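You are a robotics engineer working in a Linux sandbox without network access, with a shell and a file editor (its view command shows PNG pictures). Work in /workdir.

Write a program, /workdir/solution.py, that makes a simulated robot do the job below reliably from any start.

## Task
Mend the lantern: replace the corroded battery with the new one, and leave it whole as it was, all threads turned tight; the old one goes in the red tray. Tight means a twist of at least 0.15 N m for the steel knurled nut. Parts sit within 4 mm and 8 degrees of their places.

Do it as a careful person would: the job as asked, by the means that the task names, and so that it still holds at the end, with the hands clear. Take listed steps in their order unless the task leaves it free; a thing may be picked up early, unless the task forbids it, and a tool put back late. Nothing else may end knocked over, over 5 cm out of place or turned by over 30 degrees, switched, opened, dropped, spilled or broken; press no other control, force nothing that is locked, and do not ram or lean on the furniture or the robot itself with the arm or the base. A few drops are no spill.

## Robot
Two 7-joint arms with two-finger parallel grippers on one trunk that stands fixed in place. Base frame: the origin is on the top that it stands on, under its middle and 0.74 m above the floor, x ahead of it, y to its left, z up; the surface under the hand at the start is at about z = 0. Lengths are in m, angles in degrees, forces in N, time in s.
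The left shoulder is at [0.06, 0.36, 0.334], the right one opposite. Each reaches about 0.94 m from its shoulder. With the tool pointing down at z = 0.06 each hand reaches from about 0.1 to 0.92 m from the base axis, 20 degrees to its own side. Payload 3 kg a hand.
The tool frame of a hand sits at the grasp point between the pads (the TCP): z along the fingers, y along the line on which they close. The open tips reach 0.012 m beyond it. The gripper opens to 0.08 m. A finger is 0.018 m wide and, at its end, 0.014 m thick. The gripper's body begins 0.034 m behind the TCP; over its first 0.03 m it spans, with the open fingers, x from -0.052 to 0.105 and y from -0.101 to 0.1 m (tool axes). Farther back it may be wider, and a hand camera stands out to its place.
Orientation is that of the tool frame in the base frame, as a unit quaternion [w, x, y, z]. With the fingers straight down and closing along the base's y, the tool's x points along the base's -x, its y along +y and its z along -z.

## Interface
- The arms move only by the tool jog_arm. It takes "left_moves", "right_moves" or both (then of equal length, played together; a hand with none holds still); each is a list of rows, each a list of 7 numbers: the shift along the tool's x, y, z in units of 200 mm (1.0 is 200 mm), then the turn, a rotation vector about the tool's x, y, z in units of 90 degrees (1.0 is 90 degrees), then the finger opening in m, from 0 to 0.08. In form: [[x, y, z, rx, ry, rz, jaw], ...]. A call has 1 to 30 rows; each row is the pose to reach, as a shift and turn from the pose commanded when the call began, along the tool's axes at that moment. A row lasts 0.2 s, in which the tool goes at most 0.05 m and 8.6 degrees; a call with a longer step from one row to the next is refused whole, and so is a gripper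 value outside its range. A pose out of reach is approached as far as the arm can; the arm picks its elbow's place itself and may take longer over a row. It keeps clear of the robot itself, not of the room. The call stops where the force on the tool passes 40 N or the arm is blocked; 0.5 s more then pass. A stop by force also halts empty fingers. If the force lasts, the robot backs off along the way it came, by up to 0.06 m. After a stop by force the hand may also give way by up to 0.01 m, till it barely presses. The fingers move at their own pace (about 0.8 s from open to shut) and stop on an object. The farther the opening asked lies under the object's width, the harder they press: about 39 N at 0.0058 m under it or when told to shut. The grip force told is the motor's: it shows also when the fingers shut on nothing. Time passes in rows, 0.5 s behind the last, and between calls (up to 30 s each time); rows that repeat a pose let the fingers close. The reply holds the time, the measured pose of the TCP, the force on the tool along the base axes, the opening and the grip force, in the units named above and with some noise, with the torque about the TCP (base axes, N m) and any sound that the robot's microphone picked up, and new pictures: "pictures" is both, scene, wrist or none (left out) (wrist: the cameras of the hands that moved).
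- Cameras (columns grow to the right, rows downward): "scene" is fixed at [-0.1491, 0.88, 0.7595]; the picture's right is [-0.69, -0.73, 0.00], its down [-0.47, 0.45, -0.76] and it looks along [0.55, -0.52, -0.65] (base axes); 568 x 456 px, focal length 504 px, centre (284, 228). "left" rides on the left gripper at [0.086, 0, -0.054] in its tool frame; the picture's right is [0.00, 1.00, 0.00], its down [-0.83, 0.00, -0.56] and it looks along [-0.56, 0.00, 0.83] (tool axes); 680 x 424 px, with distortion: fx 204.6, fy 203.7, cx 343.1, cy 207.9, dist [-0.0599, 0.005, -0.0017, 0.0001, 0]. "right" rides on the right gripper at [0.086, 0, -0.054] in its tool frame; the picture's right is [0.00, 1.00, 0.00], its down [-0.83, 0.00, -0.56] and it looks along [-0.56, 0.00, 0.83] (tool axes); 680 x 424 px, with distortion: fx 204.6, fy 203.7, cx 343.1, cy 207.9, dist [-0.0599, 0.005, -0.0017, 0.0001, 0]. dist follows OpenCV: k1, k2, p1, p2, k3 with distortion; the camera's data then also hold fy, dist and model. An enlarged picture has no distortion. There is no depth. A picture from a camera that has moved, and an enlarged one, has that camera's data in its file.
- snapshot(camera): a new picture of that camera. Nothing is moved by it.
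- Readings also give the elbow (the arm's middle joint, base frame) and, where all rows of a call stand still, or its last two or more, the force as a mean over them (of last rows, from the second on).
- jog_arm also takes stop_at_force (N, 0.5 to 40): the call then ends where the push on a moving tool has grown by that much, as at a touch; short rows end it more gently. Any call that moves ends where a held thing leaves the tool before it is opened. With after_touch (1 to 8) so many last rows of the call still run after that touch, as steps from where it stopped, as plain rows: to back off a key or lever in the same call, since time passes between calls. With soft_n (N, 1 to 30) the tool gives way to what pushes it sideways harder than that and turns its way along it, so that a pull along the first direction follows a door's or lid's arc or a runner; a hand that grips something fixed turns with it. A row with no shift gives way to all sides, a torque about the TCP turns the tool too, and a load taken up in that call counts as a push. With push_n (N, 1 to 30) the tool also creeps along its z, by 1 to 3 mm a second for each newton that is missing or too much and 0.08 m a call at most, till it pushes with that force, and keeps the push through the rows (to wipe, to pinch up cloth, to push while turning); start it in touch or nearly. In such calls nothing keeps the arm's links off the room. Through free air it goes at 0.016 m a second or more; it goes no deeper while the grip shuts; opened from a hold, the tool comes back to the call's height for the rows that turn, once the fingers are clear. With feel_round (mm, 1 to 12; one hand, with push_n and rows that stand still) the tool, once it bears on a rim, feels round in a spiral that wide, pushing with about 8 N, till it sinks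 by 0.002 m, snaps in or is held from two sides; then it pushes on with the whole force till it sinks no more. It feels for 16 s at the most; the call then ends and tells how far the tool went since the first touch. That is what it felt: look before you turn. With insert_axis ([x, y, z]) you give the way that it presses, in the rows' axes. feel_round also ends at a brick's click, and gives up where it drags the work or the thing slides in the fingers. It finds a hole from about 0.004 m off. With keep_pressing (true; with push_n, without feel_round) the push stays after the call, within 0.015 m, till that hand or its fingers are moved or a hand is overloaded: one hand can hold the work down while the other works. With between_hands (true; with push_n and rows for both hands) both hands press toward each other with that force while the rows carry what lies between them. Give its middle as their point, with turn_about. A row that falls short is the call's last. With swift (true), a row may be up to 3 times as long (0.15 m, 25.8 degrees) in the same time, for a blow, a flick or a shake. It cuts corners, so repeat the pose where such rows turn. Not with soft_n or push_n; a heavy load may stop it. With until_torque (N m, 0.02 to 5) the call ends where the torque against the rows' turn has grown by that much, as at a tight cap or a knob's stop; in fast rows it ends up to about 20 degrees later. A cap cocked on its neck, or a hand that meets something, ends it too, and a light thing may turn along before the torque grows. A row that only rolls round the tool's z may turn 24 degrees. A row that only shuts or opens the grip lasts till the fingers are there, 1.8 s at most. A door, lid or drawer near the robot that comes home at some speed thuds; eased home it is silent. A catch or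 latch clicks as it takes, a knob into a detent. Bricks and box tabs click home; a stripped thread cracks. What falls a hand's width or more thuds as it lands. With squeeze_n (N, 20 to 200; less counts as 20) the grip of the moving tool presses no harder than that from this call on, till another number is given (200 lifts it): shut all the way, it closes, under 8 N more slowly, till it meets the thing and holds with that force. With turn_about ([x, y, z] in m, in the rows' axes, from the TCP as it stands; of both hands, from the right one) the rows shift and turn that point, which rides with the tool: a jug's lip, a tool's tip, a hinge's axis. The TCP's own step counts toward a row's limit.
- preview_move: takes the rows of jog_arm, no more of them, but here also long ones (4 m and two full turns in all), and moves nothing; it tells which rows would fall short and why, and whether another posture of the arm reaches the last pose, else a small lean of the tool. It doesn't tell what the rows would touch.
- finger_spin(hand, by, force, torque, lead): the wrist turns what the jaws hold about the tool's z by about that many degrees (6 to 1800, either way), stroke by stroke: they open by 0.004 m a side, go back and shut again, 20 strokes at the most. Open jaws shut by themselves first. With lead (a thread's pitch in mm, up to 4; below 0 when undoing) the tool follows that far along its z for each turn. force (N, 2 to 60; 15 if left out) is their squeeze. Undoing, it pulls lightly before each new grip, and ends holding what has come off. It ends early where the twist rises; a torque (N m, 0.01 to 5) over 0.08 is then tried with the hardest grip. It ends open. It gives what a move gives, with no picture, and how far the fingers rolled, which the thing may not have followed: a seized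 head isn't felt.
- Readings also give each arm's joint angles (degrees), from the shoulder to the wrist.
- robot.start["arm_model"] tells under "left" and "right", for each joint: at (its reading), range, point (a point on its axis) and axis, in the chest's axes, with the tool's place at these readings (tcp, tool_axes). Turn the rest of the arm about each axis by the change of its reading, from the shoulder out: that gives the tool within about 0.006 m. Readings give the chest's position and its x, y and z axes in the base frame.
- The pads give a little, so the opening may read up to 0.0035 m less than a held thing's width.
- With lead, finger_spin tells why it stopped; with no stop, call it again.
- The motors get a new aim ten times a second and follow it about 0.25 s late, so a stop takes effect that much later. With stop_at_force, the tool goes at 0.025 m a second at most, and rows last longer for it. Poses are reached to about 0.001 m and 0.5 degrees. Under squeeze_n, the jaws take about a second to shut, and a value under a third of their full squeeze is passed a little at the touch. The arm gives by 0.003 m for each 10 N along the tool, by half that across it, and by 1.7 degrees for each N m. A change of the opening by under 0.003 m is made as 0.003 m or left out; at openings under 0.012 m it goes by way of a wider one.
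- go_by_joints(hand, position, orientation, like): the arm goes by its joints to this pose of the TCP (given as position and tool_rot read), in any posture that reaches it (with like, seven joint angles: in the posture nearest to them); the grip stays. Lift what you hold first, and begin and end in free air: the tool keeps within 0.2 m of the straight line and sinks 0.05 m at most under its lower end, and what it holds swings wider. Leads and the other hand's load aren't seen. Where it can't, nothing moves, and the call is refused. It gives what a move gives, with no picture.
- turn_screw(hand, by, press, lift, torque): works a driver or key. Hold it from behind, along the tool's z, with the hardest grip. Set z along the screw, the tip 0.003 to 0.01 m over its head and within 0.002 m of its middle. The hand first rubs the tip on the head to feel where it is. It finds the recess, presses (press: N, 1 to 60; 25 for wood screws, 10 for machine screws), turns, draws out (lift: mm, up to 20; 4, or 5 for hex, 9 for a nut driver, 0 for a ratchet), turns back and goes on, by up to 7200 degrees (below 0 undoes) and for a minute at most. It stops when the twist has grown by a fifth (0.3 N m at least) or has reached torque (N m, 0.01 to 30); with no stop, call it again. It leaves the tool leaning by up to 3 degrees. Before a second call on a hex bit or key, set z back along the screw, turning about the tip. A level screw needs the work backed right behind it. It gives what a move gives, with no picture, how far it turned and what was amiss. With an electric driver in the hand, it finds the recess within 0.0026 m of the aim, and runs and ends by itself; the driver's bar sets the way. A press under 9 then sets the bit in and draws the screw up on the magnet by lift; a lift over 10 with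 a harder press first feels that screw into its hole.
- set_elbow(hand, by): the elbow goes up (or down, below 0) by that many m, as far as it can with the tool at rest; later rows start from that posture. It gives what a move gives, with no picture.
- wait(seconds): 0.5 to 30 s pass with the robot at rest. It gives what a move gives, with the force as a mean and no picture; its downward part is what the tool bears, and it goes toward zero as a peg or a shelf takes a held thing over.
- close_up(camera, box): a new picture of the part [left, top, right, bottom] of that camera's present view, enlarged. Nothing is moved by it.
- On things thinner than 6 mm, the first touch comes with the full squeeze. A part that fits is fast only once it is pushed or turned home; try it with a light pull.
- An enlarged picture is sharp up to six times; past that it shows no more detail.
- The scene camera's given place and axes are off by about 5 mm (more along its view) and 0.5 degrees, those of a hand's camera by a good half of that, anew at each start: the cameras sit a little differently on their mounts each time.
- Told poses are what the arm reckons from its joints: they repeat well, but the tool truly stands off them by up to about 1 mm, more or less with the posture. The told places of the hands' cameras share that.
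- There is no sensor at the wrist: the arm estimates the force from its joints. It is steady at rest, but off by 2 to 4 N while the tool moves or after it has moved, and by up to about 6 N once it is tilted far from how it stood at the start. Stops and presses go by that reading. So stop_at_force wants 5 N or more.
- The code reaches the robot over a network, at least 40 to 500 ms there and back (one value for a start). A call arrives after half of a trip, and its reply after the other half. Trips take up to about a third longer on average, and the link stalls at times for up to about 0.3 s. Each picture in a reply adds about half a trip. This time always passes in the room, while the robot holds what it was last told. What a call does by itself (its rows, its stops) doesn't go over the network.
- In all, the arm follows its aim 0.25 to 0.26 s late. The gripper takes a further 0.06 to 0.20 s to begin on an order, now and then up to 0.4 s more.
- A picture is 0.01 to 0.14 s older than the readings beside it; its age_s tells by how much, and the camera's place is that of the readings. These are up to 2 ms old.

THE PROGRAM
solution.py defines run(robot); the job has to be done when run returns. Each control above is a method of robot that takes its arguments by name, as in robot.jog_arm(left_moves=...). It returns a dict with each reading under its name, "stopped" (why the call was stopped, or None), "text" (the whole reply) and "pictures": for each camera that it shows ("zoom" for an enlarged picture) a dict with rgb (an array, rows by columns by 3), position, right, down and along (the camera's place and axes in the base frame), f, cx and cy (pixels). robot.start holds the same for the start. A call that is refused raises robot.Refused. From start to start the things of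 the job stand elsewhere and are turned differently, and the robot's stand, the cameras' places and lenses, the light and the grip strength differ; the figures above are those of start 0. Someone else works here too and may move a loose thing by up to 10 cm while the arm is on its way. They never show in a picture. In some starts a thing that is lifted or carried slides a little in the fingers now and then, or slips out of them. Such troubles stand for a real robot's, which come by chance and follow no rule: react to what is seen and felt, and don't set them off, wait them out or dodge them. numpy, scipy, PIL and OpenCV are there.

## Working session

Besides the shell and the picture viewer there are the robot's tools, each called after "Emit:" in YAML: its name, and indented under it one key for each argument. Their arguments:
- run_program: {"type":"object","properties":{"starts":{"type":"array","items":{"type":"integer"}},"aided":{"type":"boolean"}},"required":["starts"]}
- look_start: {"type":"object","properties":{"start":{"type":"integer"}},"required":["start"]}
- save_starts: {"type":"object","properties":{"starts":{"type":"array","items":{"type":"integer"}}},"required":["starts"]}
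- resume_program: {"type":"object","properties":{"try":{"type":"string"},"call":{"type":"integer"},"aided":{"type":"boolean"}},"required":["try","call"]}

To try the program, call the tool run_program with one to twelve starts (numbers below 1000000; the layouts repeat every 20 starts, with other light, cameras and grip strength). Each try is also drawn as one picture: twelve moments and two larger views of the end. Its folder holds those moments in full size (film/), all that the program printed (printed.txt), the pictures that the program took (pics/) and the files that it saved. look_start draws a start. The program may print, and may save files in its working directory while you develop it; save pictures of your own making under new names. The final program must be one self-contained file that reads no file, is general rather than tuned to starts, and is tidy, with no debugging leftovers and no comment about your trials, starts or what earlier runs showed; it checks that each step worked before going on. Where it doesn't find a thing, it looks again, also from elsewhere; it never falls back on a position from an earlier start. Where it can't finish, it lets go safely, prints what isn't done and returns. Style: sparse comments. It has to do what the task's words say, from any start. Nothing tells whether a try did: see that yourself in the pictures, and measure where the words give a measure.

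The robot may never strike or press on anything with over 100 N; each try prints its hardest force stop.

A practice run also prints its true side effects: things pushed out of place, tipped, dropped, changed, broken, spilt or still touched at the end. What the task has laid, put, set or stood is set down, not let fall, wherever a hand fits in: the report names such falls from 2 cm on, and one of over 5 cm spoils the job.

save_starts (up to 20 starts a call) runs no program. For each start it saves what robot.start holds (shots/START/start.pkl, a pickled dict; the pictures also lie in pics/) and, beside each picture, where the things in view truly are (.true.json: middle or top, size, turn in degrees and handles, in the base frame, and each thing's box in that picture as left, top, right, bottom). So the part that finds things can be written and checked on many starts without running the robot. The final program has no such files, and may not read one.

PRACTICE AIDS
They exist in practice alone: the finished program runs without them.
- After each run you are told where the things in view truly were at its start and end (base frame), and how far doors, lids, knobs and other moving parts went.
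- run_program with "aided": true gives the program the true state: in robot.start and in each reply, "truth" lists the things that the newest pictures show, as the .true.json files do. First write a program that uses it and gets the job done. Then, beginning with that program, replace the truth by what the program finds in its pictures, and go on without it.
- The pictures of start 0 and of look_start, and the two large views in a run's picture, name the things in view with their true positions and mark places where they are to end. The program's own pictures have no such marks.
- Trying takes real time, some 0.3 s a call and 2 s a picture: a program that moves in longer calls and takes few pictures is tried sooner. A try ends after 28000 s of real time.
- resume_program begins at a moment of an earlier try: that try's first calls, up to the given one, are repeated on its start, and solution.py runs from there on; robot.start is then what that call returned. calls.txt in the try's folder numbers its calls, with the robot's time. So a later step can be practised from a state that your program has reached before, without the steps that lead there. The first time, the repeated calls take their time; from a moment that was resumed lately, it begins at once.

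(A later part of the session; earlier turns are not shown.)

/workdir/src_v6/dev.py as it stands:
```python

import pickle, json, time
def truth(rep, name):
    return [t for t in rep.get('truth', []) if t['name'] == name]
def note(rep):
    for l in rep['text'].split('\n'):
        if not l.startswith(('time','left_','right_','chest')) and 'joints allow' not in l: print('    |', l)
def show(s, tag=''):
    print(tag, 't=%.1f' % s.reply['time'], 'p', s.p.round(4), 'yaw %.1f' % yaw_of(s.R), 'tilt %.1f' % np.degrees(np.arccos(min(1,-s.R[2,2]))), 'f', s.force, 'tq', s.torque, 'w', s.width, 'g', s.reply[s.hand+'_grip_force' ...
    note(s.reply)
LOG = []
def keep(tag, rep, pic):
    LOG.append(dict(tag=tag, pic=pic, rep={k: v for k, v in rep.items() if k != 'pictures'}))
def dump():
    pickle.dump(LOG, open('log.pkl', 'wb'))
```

```bash
cd /workdir && cat src/trace.py; cat tn.sh story.sh build.sh; ls; ls runs 2>/dev/null | tail -15
```

```text
import pickle, json, time, traceback, sys
TR = open('trace.txt', 'w', buffering=1)
QUIET = False
def tr(*a): print(*a, file=TR)
np.set_printoptions(precision=4, suppress=True, linewidth=200)
STATE = dict(n=0, t=0, truth={}, job=None, pic=0, fits=[])
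WATCH = ('orange lantern', 'new battery', 'lantern hood', 'lantern handle', 'steel knurled nut', 'red tray', 'corroded', 'contact', 'leaflet', 'red bolt', 'long valve', 'blue gauge')
def tilt_of(R): return np.degrees(np.arccos(np.clip(R[2, 2], -1, 1)))
class Proxy:
    def __init__(s, robot): s._r = robot; s.start = robot.start; s.Refused = robot.Refused
    def __getattr__(s, name):
        f = getattr(s._r, name)
        def call(**kw):
            rep = f(**kw); STATE['n'] += 1; STATE['t'] = rep.get('time', STATE['t'])
            extra = [l for l in rep['text'].split('\n') if not l.startswith(('time', 'left_', 'right_', 'chest')) and 'joints allow' not in l and l.strip()]
            opts = {k: v for k, v in kw.items() if not k.endswith('moves')}
            if name in ('snapshot', 'close_up'):
                STATE['pic'] = STATE['n']; STATE['last'] = list(rep['pictures'].values())[0]
                tr('  #%d %s' % (STATE['n'], name), opts.get('box', ''))
            elif 'left_position' in rep:
                w, x, y, z = rep['left_tool_rot']; R = Rotation.from_quat([x, y, z, w]).as_matrix()
                tr('  #%d t%.0f %s%d' % (STATE['n'], STATE['t'], name[:3], len(kw.get('left_moves', []))), opts or '', rep['left_position'], 'yaw %.1f tilt %.1f' % (wrap(yaw_of(R)), 180 - tilt_of(R)), 'f', rep['left_ft_force'], 'tz', rep['left_ft_torque'][2], 'w', rep['left_width'], 'q', np.round(rep['left_joint angles'][:3]).astype(int), ('STOP ' + str(rep['stopped'])[:60]) if rep['stopped'] else '', ' | '.join(l for l in extra if not l.startswith('stopped')))
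            else: tr('  #%d %s' % (STATE['n'], name), ' | '.join(extra))
            if name in ('snapshot', 'close_up'):
                now = {}; STATE.setdefault('alltruth', []).append([t for t in rep.get('truth', []) if 'centre' in t])
                for t in rep.get('truth', []):
                    if any(k in t['name'] for k in WATCH) and 'centre' in t: now.setdefault(t['name'], []).append((*t['centre'], t['yaw'], t['tilt']))
                    new = [e for e in v if e not in STATE['truth'].get(k, [])[-3:]]
                    if new: tr('      T', k, *new); STATE['truth'][k] = STATE['truth'].get(k, [])[-2:] + new if k in ('leaflet', 'steel knurled nut') else new
            return rep
        return call
def shape_name(shape):
    return next((k for k, v in globals().items() if v is shape), {6: 'HOODED', 11: 'LIDDED', 13: 'WHOLE'}.get(len(shape.pieces), 'OTHER'))
_fit = fit
def note_fit(by, shape, pose, out, share, views, others, calibrate=False):
    tr('    fit', shape_name(shape), by, out.p, 'yaw %.1f tilt %.1f' % (out.yaw, tilt_of(out.R)), 'moved', (1000 * (out.p - pose.p)).round(1), '%.1f' % wrap(out.yaw - pose.yaw), 'share %.2f' % share, ('mount %s' % (views[0].lens.mount * 1000).round(1)) if calibrate else '')
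    STATE['fits'].append(dict(call=STATE['n'], by=by, shape=shape_name(shape), start=(pose.p, pose.R), out=(out.p, out.R), share=share, mount=views[0].lens.mount.copy(), cast=views[0].lens.cast.copy(),
                              others=[(shape_name(s), p.p, p.R) for s, p in others], views=[getattr(v, 'call', None) for v in views], hands=[getattr(v, 'hand', None) for v in views]))
def fit(shape, pose, views, *a, **kw):
    out, share = _fit(shape, pose, views, *a, **kw)
    by = sys._getframe(1).f_code.co_name
    if by not in ('judge', '_best_fit', 'best_fit'): note_fit(by, shape, pose, out, share, views, kw.get('others', a[1] if len(a) > 1 else ()), kw.get('calibrate'))
    return out, share
_best_fit = best_fit
def best_fit(shape, guesses, view, *a, **kw):
    out, share = _best_fit(shape, guesses, view, *a, **kw)
    note_fit(sys._getframe(1).f_code.co_name, shape, guesses[0], out, share, [view], kw.get('others', a[1] if len(a) > 1 else ()))
    return out, share
_cands = Job.candidates
def _c(self, part, views, centre, half, rests):
    t = time.process_time(); out = _cands(self, part, views, centre, half, rests)
    def which(p): return int(np.argmax([r.R[2] @ p.R[2] for r in part.rests]))
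    tr('    cands', part.name, 'half', half[0], '%.1fs' % (time.process_time() - t), *['[%.2f %.2f r%d %s]' % (a, b, which(p), (p.place(part.shape.middle) * 1000).round().astype(int)) for a, b, p in out[:4]])
    STATE.setdefault('finds', []).append(dict(call=STATE['n'], part=self.parts.index(part), views=[v.call for v in views], hands=[v.hand for v in views], centre=centre, half=half, mount=self.lens.mount.copy(), cast=self.lens.cast.copy(),
        poses=[p.pose and (p.pose.p, p.pose.R) for p in self.parts], mounted=[self.parts.index(p) for p in self.mounted], truth=STATE.get('alltruth', [])[-3:]))
    return out
Job.candidates = _c
_next_grip = Job.next_grip
def _bg(self, part):
    t = time.process_time(); g, place = _next_grip(self, part)
    tool = part.pose @ g
    tr('    grip', 'plain' if g is part.grip else 'regrasp' if place else 'skew', (g.p * 1000).round(), 'w %.4f' % g.width, 'lean %.0f' % (180 - tilt_of(tool.R)), 'effort %.2f' % self.effort(self.room(part), tool, g.opening), '%.1fs' % (time.process_time() - t))
    if place: note_place(self, part, *place, g, g.opening, t)
    return g, place
Job.next_grip = _bg
def note_place(self, part, rel, rest, hold, opening, t):
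    tool = rel @ hold
    tr('    parking', rest.p, 'rest', int(np.argmax([r.R[2] @ rest.R[2] for r in part.rests])), 'tip %.0f' % rel.apart(rest)[1], 'lean %.0f' % (180 - tilt_of(tool.R)), 'cz %.1f' % (rest @ hold).R[2, 1], 'effort %.2f' % self.effort(self.room(part), tool, opening), '%.1fs' % (time.process_time() - t))
_parking = Job.free_place
def _pk(self, part, hold):
    t = time.process_time(); place = _parking(self, part, hold); note_place(self, part, *place, hold, hold.opening, t)
    return place
Job.free_place = _pk
def traced(name):
    f = getattr(Job, name)
    def g(self, *a, **kw):
        if name != 'picture': tr(name.upper(), *[x.name for x in a if isinstance(x, Part)], 't%.0f' % STATE['t'])
        out = f(self, *a, **kw)
        if name == 'picture': out.call = STATE['n']; out.hand = (self.arm.width, self.arm.tool.p, self.arm.tool.R)
        return out
    setattr(Job, name, g)
for _n in 'wrench picture survey calibrate move_lantern return_lantern take_off park pick_up put_on screw_on set_down find recover free_hand see_on_studs remove refit discard examine set_right lift square_up give_up fetch shift look_on_lantern'.split():
    if hasattr(Job, _n): traced(_n)
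_see_hold = Job.see_hold
def _sh(self):
    before = self.hold
    _see_hold(self)
    tr('    slide', ((self.hold.p - before.p) * 1000).round(1))
Job.see_hold = _sh
_init = Job.__init__
def _i(self, robot): _init(self, robot); STATE['job'] = self
Job.__init__ = _i
_tinit = Exception.__init__
def _t(self, *a): _tinit(self, *a); tr('!!', type(self).__name__, *a); QUIET or print('!! #%d' % STATE['n'], str(a[0])[:60])
Trouble.__init__ = _t
_run = run
def run(robot):
    try: _run(Proxy(robot))
    except Exception: tr(traceback.format_exc()); print(traceback.format_exc()[-600:])
    finally:
        pickle.dump(STATE['fits'], open('fits.pkl', 'wb')); pickle.dump(STATE.get('finds', []), open('finds.pkl', 'wb')); STATE['job'].bench and pickle.dump(STATE['job'].bench.height, open('height.pkl', 'wb')); print('t=%.0f calls=%d' % (STATE['t'], STATE['n']))
#!/bin/sh
# tn.sh run_start from to [width]
grep -v "T \(leaflet\|red bolt\|long\|blue\)" /workdir/runs/$1/trace.txt | awk -v a="$2" -v b="$3" '$1 ~ /^#[0-9]+$/ {n=substr($1,2)+0} n>=a && n<=b' | sed "s/stopped in row \([0-9]*\) (left hand): //; s/{'stop_at_force': \([0-9]*\)}/sf\1/; s/ tz [-0-9.]*//; s/the force on the tool changed/touch/" | cut -c1-${4:-170}
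#!/bin/sh
# story.sh run_start : one line per drop
awk '/^  #/{n=substr($1,2)} /^DROP/{printf "\n#%s %s %s", n, substr($2,1,6), substr($0,index($0,"["))} /^    cands/&&/half 0.025/{match($0,/\[[^[]*\[[^]]*\]/); x=substr($0,RSTART+1,RLENGTH-1); gsub(/ +/," ",x); printf " {%s}", x} /^DRAG/{printf " DRAG"} /^    grip regrasp/{printf " G"} /^    grip skew/{printf " K"} /^MOVE_LANTERN/{printf " ML"} /fit .* see_on_studs/{printf " studs%s",$NF} /^!! Trouble/&&!/slip$/&&!/as it lay/{printf " !%s(%s)", n, substr($0,12,34)} /leant/{printf " LEANT"} END{print ""}' /workdir/runs/$1/trace.txt | cut -c1-${2:-330}
#!/bin/sh
cd /workdir/src && cat motion.py camera.py shape.py parts.py bench.py plan.py look.py job.py "$@" > ../solution.py && cd .. && python3 -m py_compile solution.py && wc -l solution.py
B10.pkl
B13.pkl
R5.pkl
R5b.pkl
R7.pkl
S.pkl
S5.pkl
W5.pkl
__pycache__
a.out
b.out
ba.out
ba.py
ba_src
build.sh
dev.py
e1.py
e2.py
e3.py
e4.py
e5.py
e6.py
e7.py
ed.py
geo.py
ik.py
kin.py
lost.py
mc.py
mc10.py
mc11.py
mc12.py
mc13.py
mc2.py
mc3.py
mc4.py
mc5.py
mc6.py
mc7.py
mc8.py
mc9.py
mont.py
pics
pv.py
reach.py
runs
shots
solution.py
src
src_v0
src_v1
src_v2
src_v3
src_v4
src_v5
src_v6
start0
story.sh
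t1.py
t10.py
t11.py
t12.py
t13.py
t14.py
t15.py
t16.py
t17.py
t18.py
t19.py
t2.py
t20.py
t21.py
t22.py
t23.py
t24.py
t25.py
t26.py
t27.py
t28.py
t3.out
t3.py
t4.py
t5.py
t6.py
t7.py
t8.py
t9.py
tab.py
tb.sh
tn.sh
tq.py
tq2.py
tq3.py
tum.py
tv.sh
v
035_start176
035_start177
035_start178
036_start179
036_start180
036_start192
036_start193
036_start194
036_start195
036_start196
036_start197
036_start198
036_start199
036_start200
036_start211
```

```bash
cd /workdir && cp -r src src_v7 && ./tn.sh 036_start195 455 540 210
```

```text
  #455 close_up [62, 0, 582, 324]
    fit LIDDED fit_lantern [ 0.4062  0.413  -0.    ] yaw -91.9 tilt 0.0 moved [ 7.6 -0.2  0. ] -8.1 share 0.72 
  #456 t1022 jog3  [0.4008, 0.3652, 0.1452] yaw -91.9 tilt 0.2 f [-0.7, 2.2, 0.0] w 0.0207 q [-54 -23  63]  
  #457 t1024 jog2  [0.4015, 0.3657, 0.1462] yaw -91.9 tilt 0.3 f [-1.2, 1.1, -0.2] w 0.0285 q [-55 -23  63]  
  #458 t1025 jog1  [0.4039, 0.37, 0.1469] yaw -91.9 tilt 0.3 f [-1.1, 0.5, -0.4] w 0.0285 q [-55 -23  63]  
  #459 t1026 jog2  [0.4039, 0.3699, 0.1469] yaw -91.9 tilt 0.3 f [-1.3, 0.5, -0.3] w 0.0285 q [-55 -23  63]  
  #460 t1027 jog4  [0.4045, 0.3698, 0.2077] yaw -91.9 tilt 0.3 f [-1.2, -0.9, -1.0] w 0.0285 q [-49 -36  53]  
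  #461 close_up [152, 40, 482, 246]
    fit LIDDED fit_lantern [ 0.4036  0.4122 -0.    ] yaw -92.5 tilt 0.0 moved [-2.6 -0.8  0. ] -0.5 share 0.81 
    fit NUT see [0.4013 0.3693 0.131 ] yaw -94.4 tilt 0.0 moved [-0.4 -0.   0. ] -1.9 share 0.86 
REFIT nut t1027
PICK_UP nut t1027
SET_RIGHT nut t1027
    grip plain [ 0.  0. 16.] w 0.0215 lean 0 effort 0.00 0.2s
LIFT nut t1027
  #462 t1030 jog8  [0.3499, 0.2302, 0.1269] yaw -147.0 tilt 0.2 f [-0.8, 0.6, 0.6] w 0.0285 q [-27 -22  63]  
  #463 t1033 jog2 sf15 [0.3503, 0.2308, 0.0763] yaw -146.9 tilt 0.3 f [-0.4, 0.4, 0.5] w 0.0285 q [-79  -3 108]  
  #464 close_up [274, 168, 410, 253]
    fit NUT see [0.3503 0.2308 0.    ] yaw -147.0 tilt 0.0 moved [0. 0. 0.] 0.0 share 0.00 
!! Trouble the nut is not where it was
RECOVER t1033
FREE_HAND t1033
  #465 t1034 jog1  [0.3502, 0.231, 0.0763] yaw -146.9 tilt 0.3 f [-0.5, 0.4, 0.5] w 0.0285 q [-79  -3 108]  
  #466 t1036 jog2  [0.3502, 0.231, 0.0762] yaw -146.9 tilt 0.3 f [-0.3, 0.3, 0.4] w 0.0367 q [-79  -3 108]  
  #467 t1037 jog5  [0.3505, 0.231, 0.1164] yaw -146.8 tilt 0.4 f [-0.6, -0.3, -1.2] w 0.0367 q [-32 -19  68]  
FIND nut t1037
  #468 t1040 jog12  [0.4183, 0.2139, 0.3303] yaw 165.9 tilt 0.1 f [-1.4, 0.3, -0.3] w 0.0367 q [-17 -35  36]  
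  #469 close_up [147, 52, 507, 277]
  #470 t1045 jog17  [0.3524, 0.2935, 0.3299] yaw -74.0 tilt 0.3 f [-0.4, -0.3, -0.7] w 0.0367 q [-38 -64  43]  
  #471 close_up [156, 39, 534, 275]
  #472 t1049 jog16  [0.3011, 0.1809, 0.33] yaw 46.2 tilt 0.1 f [-1.7, 0.5, -0.1] w 0.0367 q [-34 -83  51]  
  #473 close_up [132, 25, 551, 286]
    cands nut half 0.13 1.0s [0.73 0.94 r0 [401 369 138]] [0.28 0.47 r1 [399 368 142]] [0.27 0.42 r1 [402 366 142]] [0.26 0.62 r2 [400 279   7]]
EXAMINE nut t1049
  #474 t1056 jog28  [0.4689, 0.3837, 0.3301] yaw -168.9 tilt 0.3 f [-0.3, -0.3, 0.2] w 0.0367 q [-22 -25  18]  
  #475 close_up [266, 138, 420, 234]
  #476 t1061 jog17  [0.3537, 0.4216, 0.3297] yaw -48.3 tilt 0.3 f [0.8, 0.2, 0.5] w 0.0367 q [-46 -54  30]  
  #477 close_up [263, 136, 422, 235]
  #478 t1065 jog16  [0.3789, 0.3025, 0.33] yaw 71.7 tilt 0.5 f [0.3, -0.5, 1.7] w 0.0367 q [-52 -68  50]  
  #479 close_up [264, 137, 420, 234]
    cands nut half 0.025 0.7s [0.37 0.61 r0 [400 369 132]] [0.34 0.55 r1 [402 372 136]] [0.31 0.58 r2 [401 369 132]] [0.30 0.50 r0 [404 369 132]]
REFIT nut t1065
PICK_UP nut t1065
SET_RIGHT nut t1065
    grip regrasp [-0.  0. 15.] w 0.0215 lean 0 effort 5.76 2.3s
    parking [0.3601 0.22   0.    ] rest 0 tip 0 lean 0 cz 0.0 effort 0.00 2.3s
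LIFT nut t1065
  #480 t1071 jog5  [0.4001, 0.3685, 0.2001] yaw 80.0 tilt 0.0 f [-0.9, -0.3, 0.6] w 0.0335 q [-65 -56  70]  
  #481 t1072 jog1 sf15 [0.401, 0.3691, 0.2003] yaw 80.0 tilt 0.1 f [-0.6, -0.4, -0.1] w 0.0335 q [-65 -56  70]  
  #482 close_up [275, 169, 411, 253]
    fit NUT see [0.4021 0.375  0.125 ] yaw -104.8 tilt 0.0 moved [1.7 6.  0. ] -5.0 share 0.86 
  #483 t1073 jog1  [0.4028, 0.375, 0.1846] yaw 75.0 tilt 0.2 f [-1.5, -1.9, 0.3] w 0.0335 q [-67 -53  73]  
  #484 t1076 jog12 sf7 [0.4026, 0.3748, 0.14] yaw 75.2 tilt 0.2 f [-1.9, -0.4, 1.2] w 0.0335 q [-72 -48  83]  
  #485 t1077 jog2  [0.4027, 0.3749, 0.14] yaw 75.2 tilt 0.1 f [-0.3, 0.1, 0.7] w 0.023 q [-72 -48  83]  
  #486 t1079 jog4  [0.4025, 0.375, 0.1595] yaw 75.2 tilt 0.2 f [-1.3, -0.4, -10.5] w 0.023 q [-70 -51  78]  
SET_DOWN t1079
  #487 t1082 jog6  [0.3609, 0.2206, 0.1802] yaw 60.0 tilt 0.1 f [-0.4, -0.7, -8.4] w 0.023 q [-40 -59  74]  
  #488 t1083 jog4 sf15 [0.3606, 0.2203, 0.1749] yaw 60.2 tilt 0.2 f [-0.9, -0.5, -8.6] w 0.023 q [-40 -58  76] STOP touch  
!! Trouble the hand met something on its way
RECOVER t1083
FREE_HAND t1083
PARK t1083
    parking [0.3401 0.21   0.    ] rest 0 tip 0 lean 0 cz 0.0 effort 0.00 0.5s
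SET_DOWN t1083
  #489 t1085 jog9  [0.3591, 0.2142, 0.163] yaw 45.7 tilt 0.5 f [-0.4, 1.2, -4.6] w 0.023 q [-40 -56  78] STOP the force on the tool passed i stops so far: 1, the hardest at 48 N
!! Trouble the force on the tool passed its limit at 48 N (the readings are from after the stop); the commanded pose is now the measured one
RECOVER t1085
FREE_HAND t1085
PARK t1085
    parking [0.3801 0.19   0.    ] rest 0 tip 0 lean 0 cz 0.0 effort 0.00 0.6s
SET_DOWN t1085
  #490 t1087 jog4  [0.3616, 0.2107, 0.1635] yaw 47.0 tilt 0.7 f [0.1, 0.5, -3.7] w 0.023 q [-40 -55  78] STOP the force on the tool passed i stops so far: 2, the hardest at 52 N
!! Trouble the force on the tool passed its limit at 52 N (the readings are from after the stop); the commanded pose is now the measured one
RECOVER t1087
FREE_HAND t1087
PARK t1087
    parking [0.3301 0.18   0.    ] rest 0 tip 0 lean 0 cz 0.0 effort 0.00 0.5s
SET_DOWN t1087
  #491 t1090 jog7  [0.3312, 0.1762, 0.1406] yaw -0.7 tilt 2.4 f [0.1, -0.3, -8.1] w 0.0234 q [-31 -50  82] STOP the force on the tool passed i stops so far: 3, the hardest at 78 N
!! Trouble the force on the tool passed its limit at 78 N (the readings are from after the stop); the commanded pose is now the measured one
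RECOVER t1090
FREE_HAND t1090
PARK t1090
    parking [0.3301 0.15   0.    ] rest 0 tip 0 lean 0 cz 0.0 effort 0.00 0.5s
SET_DOWN t1090
  #492 t1092 jog4  [0.3321, 0.1741, 0.1396] yaw -0.5 tilt 2.5 f [-3.0, -0.1, -2.6] w 0.023 q [-31 -49  82] STOP the force on the tool passed i stops so far: 4, the hardest at 78 N
!! Trouble the force on the tool passed its limit at 48 N (the readings are from after the stop); the commanded pose is now the measured one
RECOVER t1092
FREE_HAND t1092
PARK t1092
    parking [0.3901 0.2    0.    ] rest 0 tip 0 lean 0 cz 0.0 effort 0.06 0.5s
SET_DOWN t1092
  #493 t1094 jog7  [0.3919, 0.1982, 0.138] yaw 39.4 tilt 0.5 f [-5.3, -4.0, 15.4] w 0.023 q [-50 -51  88]  stops so far: 4, the hardest at 78 N
!! Trouble the arm fell short
RECOVER t1094
FREE_HAND t1094
PARK t1094
    parking [0.3501 0.19   0.    ] rest 0 tip 0 lean 0 cz 0.0 effort 0.06 0.6s
SET_DOWN t1094
  #494 t1097 jog4  [0.3567, 0.1917, 0.1403] yaw 60.4 tilt 1.9 f [-0.6, -1.5, -2.4] w 0.023 q [-40 -55  85] STOP the force on the tool passed i stops so far: 5, the hardest at 78 N
!! Trouble the force on the tool passed its limit at 44 N (the readings are from after the stop); the commanded pose is now the measured one
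RECOVER t1097
FREE_HAND t1097
PARK t1097
    parking [0.3301 0.16   0.    ] rest 0 tip 0 lean 0 cz 0.0 effort 0.03 0.5s
SET_DOWN t1097
  #495 t1100 jog12  [0.3325, 0.1601, 0.1377] yaw -20.0 tilt 0.6 f [4.6, 1.8, 19.4] w 0.023 q [-32 -44  82]  stops so far: 5, the hardest at 78 N
!! Trouble the arm fell short
RECOVER t1100
FREE_HAND t1100
PARK t1100
    parking [0.3601 0.15   0.    ] rest 0 tip 0 lean 0 cz 0.0 effort 0.13 0.9s
SET_DOWN t1100
  #496 t1102 jog4  [0.3322, 0.1592, 0.1378] yaw -20.5 tilt 0.4 f [-1.4, 0.5, -4.4] w 0.023 q [-32 -43  82] STOP the force on the tool passed i stops so far: 6, the hardest at 96 N
!! Trouble the force on the tool passed its limit at 96 N (the readings are from after the stop); the commanded pose is now the measured one
!! Trouble the force on the tool passed its limit at 96 N (the readings are from after the stop); the commanded pose is now the measured one
GIVE_UP t1102
FREE_HAND t1102
PARK t1102
    parking [0.4201 0.7    0.    ] rest 0 tip 0 lean 0 cz 0.0 effort 0.01 0.9s
SET_DOWN t1102
  #497 t1109 jog22  [0.4185, 0.6997, 0.2699] yaw -99.7 tilt 0.2 f [-0.7, 0.6, -9.4] w 0.023 q [-65  -5  21]  stops so far: 6, the hardest at 96 N
  #498 t1116 jog6 sf15 [0.4193, 0.7012, 0.1388] yaw -99.7 tilt 0.8 f [-1.4, 0.6, -5.0] w 0.023 q [-63  11  19] STOP touch  stops so far: 6, the hardest at 96 N
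!! Trouble the hand met something on its way
  #499 t1117 jog30 sf6 [0.419, 0.7003, 0.1392] yaw -99.8 tilt 0.7 f [-0.2, -0.2, -7.6] w 0.023 q [-63  11  19] STOP touch  stops so far: 6, the hardest at 96 N
FREE_HAND t1117
  #500 t1118 jog1  [0.4191, 0.7004, 0.1391] yaw -99.8 tilt 0.6 f [-0.4, -0.7, -8.0] w 0.023 q [-63  11  19]  stops so far: 6, the hardest at 96 N
  #501 t1120 jog2  [0.4181, 0.7007, 0.1386] yaw -99.8 tilt 0.4 f [-0.6, -0.9, -0.8] w 0.0308 q [-63  10  18]  stops so far: 6, the hardest at 96 N
  #502 t1122 jog5  [0.4178, 0.7005, 0.1781] yaw -99.7 tilt 0.4 f [-0.7, -0.3, -0.4] w 0.0308 q [-63   5  19]  stops so far: 6, the hardest at 96 N
  #503 t1123 jog4  [0.4181, 0.6996, 0.33] yaw -99.8 tilt 0.2 f [-1.2, -0.7, -0.9] w 0.0308 q [-61  -9  17]  stops so far: 6, the hardest at 96 N
```

```bash
cd /workdir && ./tn.sh 036_start198 262 312 190
```

```text
  #262 close_up [58, 37, 567, 355]
    fit BRIDGE see_hold [0.4308 0.3452 0.162 ] yaw -86.1 tilt 0.4 moved [ 0.   0.  -0.3] 0.0 share 0.91 
    fit BODY fit_lantern [0.427  0.3895 0.    ] yaw -86.1 tilt 0.0 moved [-0.6  0.6  0. ] 0.1 share 0.94 
    slide [-0.   0.   0.3]
  #263 t591 jog2  [0.4271, 0.3893, 0.1756] yaw -85.9 tilt 0.5 f [2.2, -1.6, 0.3] w 0.0193 q [-133   23  123]  
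  #264 t597 jog25 sf6 [0.4274, 0.3893, 0.1189] yaw -85.9 tilt 0.1 f [0.7, -0.8, 0.7] w 0.0193 q [-120    8  110] STOP touch 
  #265 t598 jog2  [0.4274, 0.3893, 0.1188] yaw -85.9 tilt 0.1 f [0.7, -1.0, -0.6] w 0.0313 q [-120    8  110]  
  #266 t599 jog2  [0.4274, 0.3893, 0.1188] yaw -85.9 tilt 0.1 f [0.7, -1.0, -0.5] w 0.0313 q [-120    8  110]  
  #267 t601 jog4  [0.4271, 0.3892, 0.1791] yaw -85.9 tilt 0.1 f [-0.7, -0.8, 0.1] w 0.0313 q [-134   24  124]  
  #268 close_up [142, 92, 492, 310]
    fit BODY fit_lantern [0.4276 0.3901 0.    ] yaw -85.9 tilt 0.0 moved [0.6 0.6 0. ] 0.2 share 0.95 
    fit BRIDGE see [0.427  0.3903 0.105 ] yaw -85.7 tilt 0.0 moved [-0.5  0.2  0. ] 0.2 share 0.97 
REFIT hood t601
PICK_UP hood t601
SET_RIGHT hood t601
    grip plain [ 0.  0. 40.] w 0.0580 lean 0 effort 0.00 0.1s
LIFT hood t601
  #269 t606 jog20  [0.239, 0.6352, 0.1679] yaw 43.1 tilt 0.1 f [1.4, 0.3, 0.2] w 0.0703 q [-164   99   98]  left hand out of reach, approached as far as the arm can: row 18 (row 18: joint 1,
!! Trouble the arm fell short
RECOVER t606
FREE_HAND t606
  #270 t607 jog1  [0.2392, 0.635, 0.168] yaw 42.9 tilt 0.2 f [1.4, 0.3, 0.3] w 0.0703 q [-164   99   98]  
  #271 t608 jog2  [0.2392, 0.635, 0.168] yaw 42.9 tilt 0.2 f [1.4, 0.3, 0.2] w 0.0783 q [-164   99   98]  
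  #272 t610 jog5  [0.2393, 0.6357, 0.2082] yaw 42.9 tilt 0.2 f [2.0, -1.6, 0.0] w 0.0783 q [-164   91  106]  
REFIT hood t610
PICK_UP hood t610
SET_RIGHT hood t610
    grip plain [ 0.  0. 40.] w 0.0580 lean 0 effort 1.00 0.1s
LIFT hood t610
  #273 t612 jog4  [0.2323, 0.6394, 0.1898] yaw 46.7 tilt 0.2 f [1.5, -2.8, -0.2] w 0.0703 q [-164   99  102]  left hand out of reach, approached as far as the arm can: row 2 (row 2: joint 1,
!! Trouble the arm fell short
RECOVER t612
FREE_HAND t612
  #274 t612 jog1  [0.2323, 0.6395, 0.1899] yaw 46.7 tilt 0.2 f [1.6, -2.7, -0.2] w 0.0703 q [-164   99  102]  
  #275 t614 jog2  [0.2323, 0.6395, 0.1898] yaw 46.7 tilt 0.2 f [1.5, -2.8, -0.2] w 0.0783 q [-164   99  102]  
  #276 t615 jog5  [0.2325, 0.6395, 0.2301] yaw 46.7 tilt 0.2 f [1.8, -1.5, 1.0] w 0.0783 q [-163   92  110]  
REFIT hood t615
PICK_UP hood t615
SET_RIGHT hood t615
    grip plain [ 0.  0. 40.] w 0.0580 lean 0 effort 2.00 0.1s
LIFT hood t615
  #277 t616 jog5  [0.227, 0.6424, 0.2049] yaw 49.5 tilt 0.3 f [0.1, -1.1, 0.8] w 0.0703 q [-164   99  105]  left hand out of reach, approached as far as the arm can: row 2 (row 2: joint 1, 2
!! Trouble the arm fell short
RECOVER t616
FREE_HAND t616
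  #278 t617 jog1  [0.2272, 0.6425, 0.2045] yaw 49.5 tilt 0.3 f [0.2, -1.3, 0.8] w 0.0703 q [-164   99  105]  
  #279 t618 jog2  [0.2272, 0.6425, 0.2044] yaw 49.5 tilt 0.6 f [0.1, -0.5, 0.6] w 0.0783 q [-164   99  105]  
  #280 t620 jog4  [0.2273, 0.6421, 0.2446] yaw 49.5 tilt 0.6 f [0.5, -0.9, -1.1] w 0.0783 q [-164   92  112]  
REFIT hood t620
PICK_UP hood t620
SET_RIGHT hood t620
    grip plain [ 0.  0. 40.] w 0.0580 lean 0 effort 3.00 0.1s
LIFT hood t620
  #281 t621 jog5  [0.223, 0.6453, 0.215] yaw 51.4 tilt 0.6 f [0.2, -1.8, 2.2] w 0.0703 q [-164   99  107]  left hand out of reach, approached as far as the arm can: row 2 (row 2: joint 1, 2 
!! Trouble the arm fell short
RECOVER t621
FREE_HAND t621
  #282 t622 jog1  [0.223, 0.6453, 0.2152] yaw 51.4 tilt 0.6 f [0.2, -1.7, 1.9] w 0.0703 q [-164   99  107]  
  #283 t623 jog2  [0.223, 0.6453, 0.2152] yaw 52.0 tilt 0.6 f [0.3, -1.2, 2.0] w 0.0783 q [-164   99  107]  
  #284 t625 jog5  [0.2234, 0.6451, 0.2556] yaw 52.0 tilt 0.6 f [0.4, -1.8, -0.2] w 0.0783 q [-163   92  114]  
REFIT hood t625
PICK_UP hood t625
SET_RIGHT hood t625
    grip regrasp [-44.   0.  38.] w 0.0580 lean 10 effort 0.11 0.5s
    parking [0.33   0.1899 0.    ] rest 0 tip 0 lean 10 cz 0.0 effort 0.00 0.5s
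LIFT hood t625
  #285 t626 jog5  [0.2141, 0.6398, 0.2213] yaw 53.9 tilt 3.3 f [-1.1, -1.3, 1.3] w 0.0703 q [-164   99  109]  left hand out of reach, approached as far as the arm can: row 3 (row 3: joint 1,
!! Trouble the arm fell short
RECOVER t626
FREE_HAND t626
  #286 t627 jog1  [0.2142, 0.6398, 0.2214] yaw 53.9 tilt 3.3 f [-1.0, -1.3, 1.4] w 0.0703 q [-164   99  109]  
  #287 t628 jog2  [0.2142, 0.6398, 0.2214] yaw 53.9 tilt 3.3 f [-1.0, -1.3, 1.3] w 0.0783 q [-164   99  109]  
  #288 t630 jog5  [0.2151, 0.6407, 0.262] yaw 53.7 tilt 3.3 f [0.2, -1.5, 2.5] w 0.0783 q [-163   92  116]  
REFIT hood t630
PICK_UP hood t630
SET_RIGHT hood t630
    grip regrasp [-44.   0.  38.] w 0.0580 lean 10 effort 0.16 0.4s
    parking [0.33   0.1899 0.    ] rest 0 tip 0 lean 10 cz 0.0 effort 0.00 0.4s
LIFT hood t630
  #289 t633 jog23  [0.2086, 0.6369, 0.2199] yaw 7.0 tilt 5.5 f [0.3, -1.3, -0.2] w 0.0703 q [-164   98  108]  left hand out of reach, approached as far as the arm can: row 8 (row 8: joint 1,
!! Trouble the arm fell short
RECOVER t633
FREE_HAND t633
  #290 t634 jog1  [0.2086, 0.6369, 0.22] yaw 7.1 tilt 5.4 f [0.3, -1.3, -0.2] w 0.0703 q [-164   98  108]  
  #291 t635 jog2  [0.2086, 0.6369, 0.2199] yaw 7.1 tilt 5.4 f [0.3, -1.3, -0.2] w 0.0783 q [-164   98  108]  
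  #292 t636 jog5  [0.2111, 0.6393, 0.26] yaw 7.1 tilt 5.4 f [2.5, -0.4, -0.2] w 0.0783 q [-163   91  115]  
REFIT hood t636
PICK_UP hood t636
SET_RIGHT hood t636
    grip regrasp [44.  0. 38.] w 0.0580 lean 10 effort 0.51 0.3s
    parking [0.33   0.1899 0.    ] rest 0 tip 0 lean 10 cz 0.0 effort 0.00 0.3s
LIFT hood t636
  #293 t638 jog8  [0.2139, 0.6492, 0.2272] yaw 19.8 tilt 1.7 f [-0.2, -2.9, 1.3] w 0.0703 q [-164   99  109]  left hand out of reach, approached as far as the arm can: row 3 (row 3: joint 1,
!! Trouble the arm fell short
RECOVER t638
FREE_HAND t638
  #294 t639 jog1  [0.2138, 0.649, 0.2271] yaw 19.7 tilt 1.8 f [-0.3, -2.9, 1.3] w 0.0703 q [-164   99  109]  
  #295 t640 jog2  [0.2138, 0.649, 0.2271] yaw 19.7 tilt 1.8 f [-0.3, -2.9, 1.2] w 0.0783 q [-164   99  109]  
  #296 t642 jog5  [0.2153, 0.6504, 0.2679] yaw 19.7 tilt 1.8 f [0.3, -1.2, 3.1] w 0.0783 q [-163   92  116]  
REFIT hood t642
PICK_UP hood t642
SET_RIGHT hood t642
    grip plain [ 0.  0. 40.] w 0.0580 lean 0 effort 4.00 0.1s
LIFT hood t642
  #297 t643 jog7  [0.2125, 0.6507, 0.2311] yaw 28.6 tilt 1.7 f [0.6, -0.6, 1.2] w 0.0703 q [-164   99  110]  left hand out of reach, approached as far as the arm can: row 3 (row 3: joint 1, 
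!! Trouble the arm fell short
RECOVER t643
FREE_HAND t643
  #298 t644 jog1  [0.213, 0.6511, 0.231] yaw 28.7 tilt 1.7 f [1.0, -0.5, 1.2] w 0.0703 q [-164   98  110]  
  #299 t645 jog2  [0.213, 0.6511, 0.231] yaw 28.7 tilt 1.7 f [1.0, -0.5, 1.3] w 0.0783 q [-164   98  110]  
  #300 t647 jog5  [0.2137, 0.6516, 0.2706] yaw 28.7 tilt 1.7 f [0.9, -0.7, 0.4] w 0.0783 q [-163   92  116]  
REFIT hood t647
PICK_UP hood t647
SET_RIGHT hood t647
    grip regrasp [ 3.  0. 46.] w 0.0580 lean 20 effort 0.65 0.5s
    parking [0.33   0.1899 0.    ] rest 0 tip 0 lean 20 cz 0.0 effort 0.00 0.5s
LIFT hood t647
  #301 t649 jog6  [0.2117, 0.6703, 0.1211] yaw 60.7 tilt 19.9 f [-0.1, -1.2, 0.6] w 0.0703 q [-157   83   89]  
  #302 t651 jog1 sf15 [0.2123, 0.6707, 0.1033] yaw 60.5 tilt 19.9 f [-1.5, -1.6, 2.0] w 0.0703 q [-156   79   86]  
  #303 close_up [196, 115, 490, 299]
    fit HOOD see [0.1997 0.6508 0.    ] yaw 60.5 tilt 0.0 moved [-0.3  0.3  0. ] 0.0 share 0.99 
  #304 t652 jog1  [0.2089, 0.6664, 0.0883] yaw 60.5 tilt 19.9 f [-0.5, -0.8, 0.3] w 0.0703 q [-157   79   84]  
  #305 t655 jog12 sf7 [0.2013, 0.6542, 0.0462] yaw 60.5 tilt 19.9 f [0.0, 0.2, 1.6] w 0.0703 q [-157   80   77]  
  #306 t656 jog2  [0.2012, 0.6533, 0.0459] yaw 60.5 tilt 19.8 f [0.5, -0.6, 0.9] w 0.0576 q [-157   80   77]  
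  #307 t658 jog4  [0.2008, 0.6531, 0.0662] yaw 60.5 tilt 19.8 f [-1.9, -2.0, -0.3] w 0.0576 q [-158   79   80]  
SET_DOWN t658
  #308 t663 jog18  [0.3315, 0.1928, 0.2209] yaw 59.9 tilt 19.9 f [0.1, -2.4, 0.4] w 0.0574 q [-101   56  114]  
  #309 t669 jog4 sf15 [0.331, 0.1934, 0.0863] yaw 59.9 tilt 19.9 f [0.0, 0.1, -0.3] w 0.0574 q [-72  22  84]  
  #310 t673 jog18 sf6 [0.3317, 0.1939, 0.0496] yaw 60.0 tilt 19.9 f [-0.9, -2.8, 0.7] w 0.0574 q [-49  24  60] STOP touch 
  #311 t675 jog2  [0.3317, 0.1939, 0.0496] yaw 60.0 tilt 19.9 f [-0.6, -2.8, 0.0] w 0.0703 q [-48  24  60]  
  #312 t676 jog4  [0.3418, 0.211, 0.1065] yaw 60.0 tilt 19.8 f [0.9, -0.6, 0.5] w 0.0703 q [-87  24  96]  
```

```bash
cd /workdir && grep -n "^[A-Z!]" runs/036_start198/trace.txt | tail -50 | cut -c1-100 | tr '\n' ';'; echo; grep "fit LIDDED\|fit WHOLE" runs/036_start198/trace.txt | cut -c1-100 | sed 's/fit LIDDED fit_lantern//; s/tilt 0.0//' | awk '{printf "%s\n",$0}' | (head -8; echo ...; tail -60)
```

```text
699:REFIT nut t915;700:PICK_UP nut t915;701:SET_RIGHT nut t915;703:LIFT nut t915;714:PUT_ON nut t933;731:SCREW_ON nut t948;768:WRENCH nut t1037;800:WRENCH nut t1056;829:RETURN_LANTERN t1076;830:!! Trouble no grip on the lantern is in reach;831:RECOVER t1076;832:FREE_HAND t1076;836:RETURN_LANTERN t1081;837:!! Trouble no grip on the lantern is in reach;838:RECOVER t1081;839:FREE_HAND t1081;843:RETURN_LANTERN t1084;844:!! Trouble no grip on the lantern is in reach;845:RECOVER t1084;846:FREE_HAND t1084;850:RETURN_LANTERN t1088;851:!! Trouble no grip on the lantern is in reach;852:RECOVER t1088;853:FREE_HAND t1088;857:RETURN_LANTERN t1091;858:!! Trouble no grip on the lantern is in reach;859:RECOVER t1091;860:FREE_HAND t1091;864:RETURN_LANTERN t1095;865:!! Trouble no grip on the lantern is in reach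;866:RECOVER t1095;867:FREE_HAND t1095;871:RETURN_LANTERN t1099;872:!! Trouble no grip on the lantern is in reach;873:RECOVER t1099;874:FREE_HAND t1099;878:RETURN_LANTERN t1102;879:!! Trouble no grip on the lantern is in reach;880:RECOVER t1102;881:FREE_HAND t1102;885:RETURN_LANTERN t1105;886:!! Trouble no grip on the lantern is in reach;887:RECOVER t1105;888:FREE_HAND t1105;892:RETURN_LANTERN t1109;893:!! Trouble no grip on the lantern is in reach;894:!! Trouble no grip on the lantern is in reach;895:GIVE_UP t1109;896:FREE_HAND t1109;900:FREE_HAND t1112;
     [0.2677 0.3632 0.    ] yaw -71.0  moved [0.2 1.1 0. ] 0.1 share 0
     [0.4273 0.3846 0.    ] yaw -91.0  moved [-0.4  1.4  0. ] -0.0 sha
     [0.4274 0.3821 0.    ] yaw -91.0  moved [ 0.1 -2.6  0. ] -0.0 sha
     [0.4276 0.3836 0.    ] yaw -90.8  moved [0.3 0.4 0. ] -0.0 share 
     [0.4282 0.3838 0.    ] yaw -90.6  moved [0.5 0.2 0. ] 0.2 share 0
     [0.4284 0.3841 0.    ] yaw -90.8  moved [0.2 0.3 0. ] -0.2 share 
     [0.4284 0.384  0.    ] yaw -91.2  moved [-0. -0.  0.] -0.5 share 
     [0.4289 0.3842 0.    ] yaw -90.8  moved [0.5 0.2 0. ] 0.4 share 0
...
 2.5  1.  -0. ] -2.7 
     [ 0.4301  0.3887 -0.    ] yaw -93.3  moved [-0.1 -0.   0. ] 0.5 s
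     [ 0.4301  0.3885 -0.    ] yaw -93.3  moved [ 0.1 -0.2  0. ] 0.1 s
     [ 0.4346  0.39   -0.    ] yaw -97.5  moved [ 4.4  1.5 -0. ] -4.3 
     [ 0.4392  0.3892 -0.    ] yaw -102.6  moved [ 4.7 -0.8 -0. ] -5.1
     [ 0.438   0.3889 -0.    ] yaw -103.7  moved [-1.2 -0.3  0. ] -1.1
     [ 0.4383  0.3893 -0.    ] yaw -104.3  moved [0.2 0.4 0. ] -0.6 sh
     [ 0.4386  0.3882 -0.    ] yaw -104.4  moved [ 0.3 -1.   0. ] -0.1
     [ 0.4375  0.3877 -0.    ] yaw -105.1  moved [-1.1 -0.5  0. ] -0.6
     [ 0.4373  0.3874 -0.    ] yaw -105.3  moved [-0.2 -0.3  0. ] -0.2
     [ 0.437   0.3873 -0.    ] yaw -105.5  moved [-0.3 -0.1  0. ] -0.2
     [ 0.4363  0.3864 -0.    ] yaw -105.9  moved [-0.7 -0.9  0. ] -0.5
     [ 0.4364  0.3864 -0.    ] yaw -105.7  moved [0.1 0.  0. ] 0.2 sha
     [ 0.4371  0.3858 -0.    ] yaw -105.9  moved [ 0.7 -0.6  0. ] -0.2
     [ 0.4363  0.3867 -0.    ] yaw -106.5  moved [-0.8  0.9  0. ] -0.6
     [ 0.4365  0.3863 -0.    ] yaw -106.8  moved [ 0.1 -0.4  0. ] -0.4
     [ 0.436   0.3868 -0.    ] yaw -107.0  moved [-0.5  0.5  0. ] -0.2
     [ 0.4367  0.3865 -0.    ] yaw -106.5  moved [ 0.7 -0.2  0. ] 0.5 
     [ 0.437   0.3868 -0.    ] yaw -106.7  moved [ 0.3  0.2 -0. ] -0.1
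     [ 0.4373  0.3873 -0.    ] yaw -106.5  moved [0.3 0.6 0. ] 0.2 sha
     [ 0.4377  0.387  -0.    ] yaw -106.9  moved [ 0.4 -0.3 -0. ] -0.4
     [ 0.4374  0.3866 -0.    ] yaw -107.2  moved [-0.2 -0.5  0. ] -0.3
     [ 0.4373  0.3867 -0.    ] yaw -107.2  moved [-0.1  0.2 -0. ] -0.0
     [ 0.4373  0.3867 -0.    ] yaw -107.2  moved [-0. -0.  0.] -0.0 sh
     [ 0.4374  0.3867 -0.    ] yaw -106.7  moved [ 0.1 -0.   0. ] 0.5 
     [ 0.4371  0.3863 -0.    ] yaw -106.8  moved [-0.3 -0.4  0. ] -0.1
     [ 0.4369  0.3862 -0.    ] yaw -107.4  moved [-0.2 -0.   0. ] -0.5
     [ 0.4366  0.3871 -0.    ] yaw -109.0  moved [-0.2  0.8  0. ] -1.6
     [ 0.4365  0.3879 -0.    ] yaw -109.6  moved [-0.1  0.8 -0. ] -0.6
     [ 0.4363  0.3886 -0.    ] yaw -110.6  moved [-0.3  0.7  0. ] -0.9
     [ 0.4355  0.3893 -0.    ] yaw -112.1  moved [-0.7  0.7 -0. ] -1.6
     [ 0.4315  0.3924 -0.    ] yaw -119.9  moved [-4.1  3.1  0. ] -7.7
     [ 0.4289  0.3914 -0.    ] yaw -119.9  moved [-2.6 -1.   0. ] -0.1
```

```bash
cd /workdir && cat t24.py; cat lost.py | head -50; cat ed.py; ./tn.sh 036_start196 203 216 230
```

```text
from mc5 import *
def state_at(run,call):
    F=pickle.load(open(f'runs/{run}/fits.pkl','rb'))
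    f=[f for f in F if f['by']=='see' and len(f['others'])==8 and f['call']<=call][-1]
    names=[o[0] for o in f['others']]
    k=[k for k in range(1,8) if ORDER[k]==f['shape'] and ORDER[:k]+ORDER[k+1:]==names][-1]
    poses=[(p,R) for _,p,R in f['others']]; poses.insert(k,f['out'])
    return run,k,poses,tuple(i for i in range(1,8) if np.linalg.norm((poses[i][0]-poses[0][0])[:2])<0.05)
def draw(job,part):
    h=np.max([job.bench.height,*[job.bench.cover(*t) for t in job.things()]],0)
    img=cv2.applyColorMap((np.sqrt(h/0.28)*255).astype(np.uint8),cv2.COLORMAP_JET); img[h==0]=255
    img[(h==0)&~job.handy(job.bench.cells)]=200
    gap=job.bench.room([*job.things(part),(FILLING,job.tray.pose)])
    spots,costs=job.spots(gap,job.bench.cells.reshape(-1,3),range(0,360,20),part.shape.cloud,[(part.grip,part.grip.opening)])
    img[job.bench.index(spots.p)]=(150,0,150); img[job.bench.index(spots.p[costs<2])]=(0,150,150);img[job.bench.index(spots.p[costs<1])]=(0,160,0)
    return cv2.resize(img[::-1,::-1],None,fx=3,fy=3,interpolation=0)
if __name__=='__main__':
    I=[]
    for run,word in (('035_start178','TAKE_OFF contact'),('031_start172','TAKE_OFF hood')):
        import re
        call=int(re.search(r'#(\d+) snapshot',open(f'runs/{run}/trace.txt').read().split(word)[1])[1])
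        job,part=get(state_at(run,call)); print(part.name); I.append(draw(job,part))
    cv2.imwrite('v/park.png',np.hstack(I))
from dev import *
def finds(run): return pickle.load(open(f'runs/{run}/finds.pkl','rb'))
def setup(run,f):
    job=Job(FakeRobot(int(run.split('start')[1]))); job.lens.mount=f['mount'].copy(); job.lens.cast=f['cast']
    for p,q in zip(job.parts,f['poses']): p.pose=Pose(*q) if q else None
    job.mounted=[job.parts[i] for i in f['mounted']]
    V=[View(loadpic(pic_path('runs/'+run,c)),job.lens,[(hand_shape(h[0]),Pose(h[1],h[2]))]) for c,h in zip(f['views'],f['hands'])]
    return job,job.parts[f['part']],V
if __name__=='__main__':
    for s in (101,105,107,112,113,116,117):
        run=f'022_start{s}'; L=open(f'runs/{run}/trace.txt').read().split('\n')
        for i,l in enumerate(L):
            if l.startswith('FAILED') and 'nowhere' in l:
                j=max(k for k in range(i) if L[k].startswith('DROP')); name=L[j].split()[-1]
                call=next(int(x.split()[0][1:]) for x in L[j:] if x.startswith('  #'))
                print(s,L[j],call,[x.strip() for x in L[j:i] if x.startswith('      T') and name in x][:4])
                print('    ',[x.strip()[:200] for x in L[j:i] if 'cands' in x][:2])
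def sub(f, a, b, n=1):
    s=open('/workdir/src/'+f).read(); assert s.count(a)>=1, (f,a); assert n==0 or s.count(a)==n, (f,a,s.count(a)); open('/workdir/src/'+f,'w').write(s.replace(a,b))
def between(f, a, b, new):
    s=open('/workdir/src/'+f).read(); i=s.index(a); j=s.index(b,i) if b else len(s); open('/workdir/src/'+f,'w').write(s[:i]+new+s[j:])
  #203 t468 jog12 sf7 [0.3795, 0.4095, 0.1052] yaw -83.7 tilt 0.2 f [-1.1, -0.4, 0.2] w 0.0594 q [-6 -6 -3]  
  #204 t470 jog2  [0.3795, 0.4095, 0.1052] yaw -83.7 tilt 0.2 f [-1.1, -0.4, 0.4] w 0.0469 q [-6 -6 -3]  
  #205 snapshot 
  #206 t476 jog27  [0.3794, 0.4099, 0.2621] yaw -83.7 tilt 0.2 f [-1.4, -1.8, -4.5] w 0.0469 q [ -8 -36  -1]  
SET_DOWN t476
  #207 t478 jog6  [0.3038, 0.5793, 0.2749] yaw -89.8 tilt 0.2 f [-0.1, -0.7, -3.0] w 0.0469 q [-22 -38 -20]  
  #208 t484 jog4 sf15 [0.3032, 0.5794, 0.144] yaw -89.8 tilt 0.2 f [-2.3, -0.6, -4.7] w 0.0469 q [-20 -16 -26]  
  #209 close_up [166, 57, 511, 272]
    fit TRAY see [0.3032 0.5795 0.    ] yaw 34.0 tilt 0.0 moved [-0.7  0.3  0. ] 1.0 share 0.75 
  #210 t488 jog18 sf6 [0.3038, 0.5795, 0.1042] yaw -89.8 tilt 0.2 f [-0.8, -1.6, -2.5] w 0.0469 q [-16  -6 -29] STOP the force on the tool passed  stops so far: 1, the hardest at 40 N
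!! Trouble the force on the tool passed its limit at 40 N (the readings are from after the stop); the commanded pose is now the measured one
RECOVER t488
FREE_HAND t488
PARK t488
    parking [0.44   0.5199 0.    ] rest 0 tip 0 lean 0 cz 0.0 effort 0.00 0.5s
SET_DOWN t488
  #211 t493 jog17  [0.4395, 0.5196, 0.2146] yaw 19.6 tilt 0.1 f [-2.1, -1.2, -4.5] w 0.0469 q [-25 -13   3]  stops so far: 1, the hardest at 40 N
  #212 t496 jog2 sf15 [0.4397, 0.5196, 0.1404] yaw 20.1 tilt 0.1 f [-1.8, -2.6, -4.9] w 0.0469 q [-25  -1   2]  stops so far: 1, the hardest at 40 N
  #213 t500 jog18 sf6 [0.44, 0.5196, 0.1061] yaw 20.1 tilt 0.2 f [-1.9, -0.6, -3.0] w 0.0469 q [-25   5   2] STOP touch stops so far: 1, the hardest at 40 N
  #214 t501 jog2  [0.44, 0.5196, 0.1061] yaw 20.1 tilt 0.2 f [-1.6, -1.0, 0.2] w 0.0587 q [-25   5   2]  stops so far: 1, the hardest at 40 N
  #215 t503 jog4  [0.44, 0.5199, 0.1664] yaw 20.1 tilt 0.1 f [-1.2, -0.4, -1.5] w 0.0587 q [-25  -6   2]  stops so far: 1, the hardest at 40 N
  #216 close_up [234, 125, 450, 259]
    fit BATTERY see [0.4409 0.5202 0.    ] yaw 20.5 tilt 0.0 moved [0.9 0.3 0. ] 0.5 share 0.95 
DISCARD corroded battery t503
PICK_UP corroded battery t503
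SET_RIGHT corroded battery t503
    grip plain [  0.   0. 100.] w 0.0470 lean 0 effort 0.00 0.1s
LIFT corroded battery t503
```

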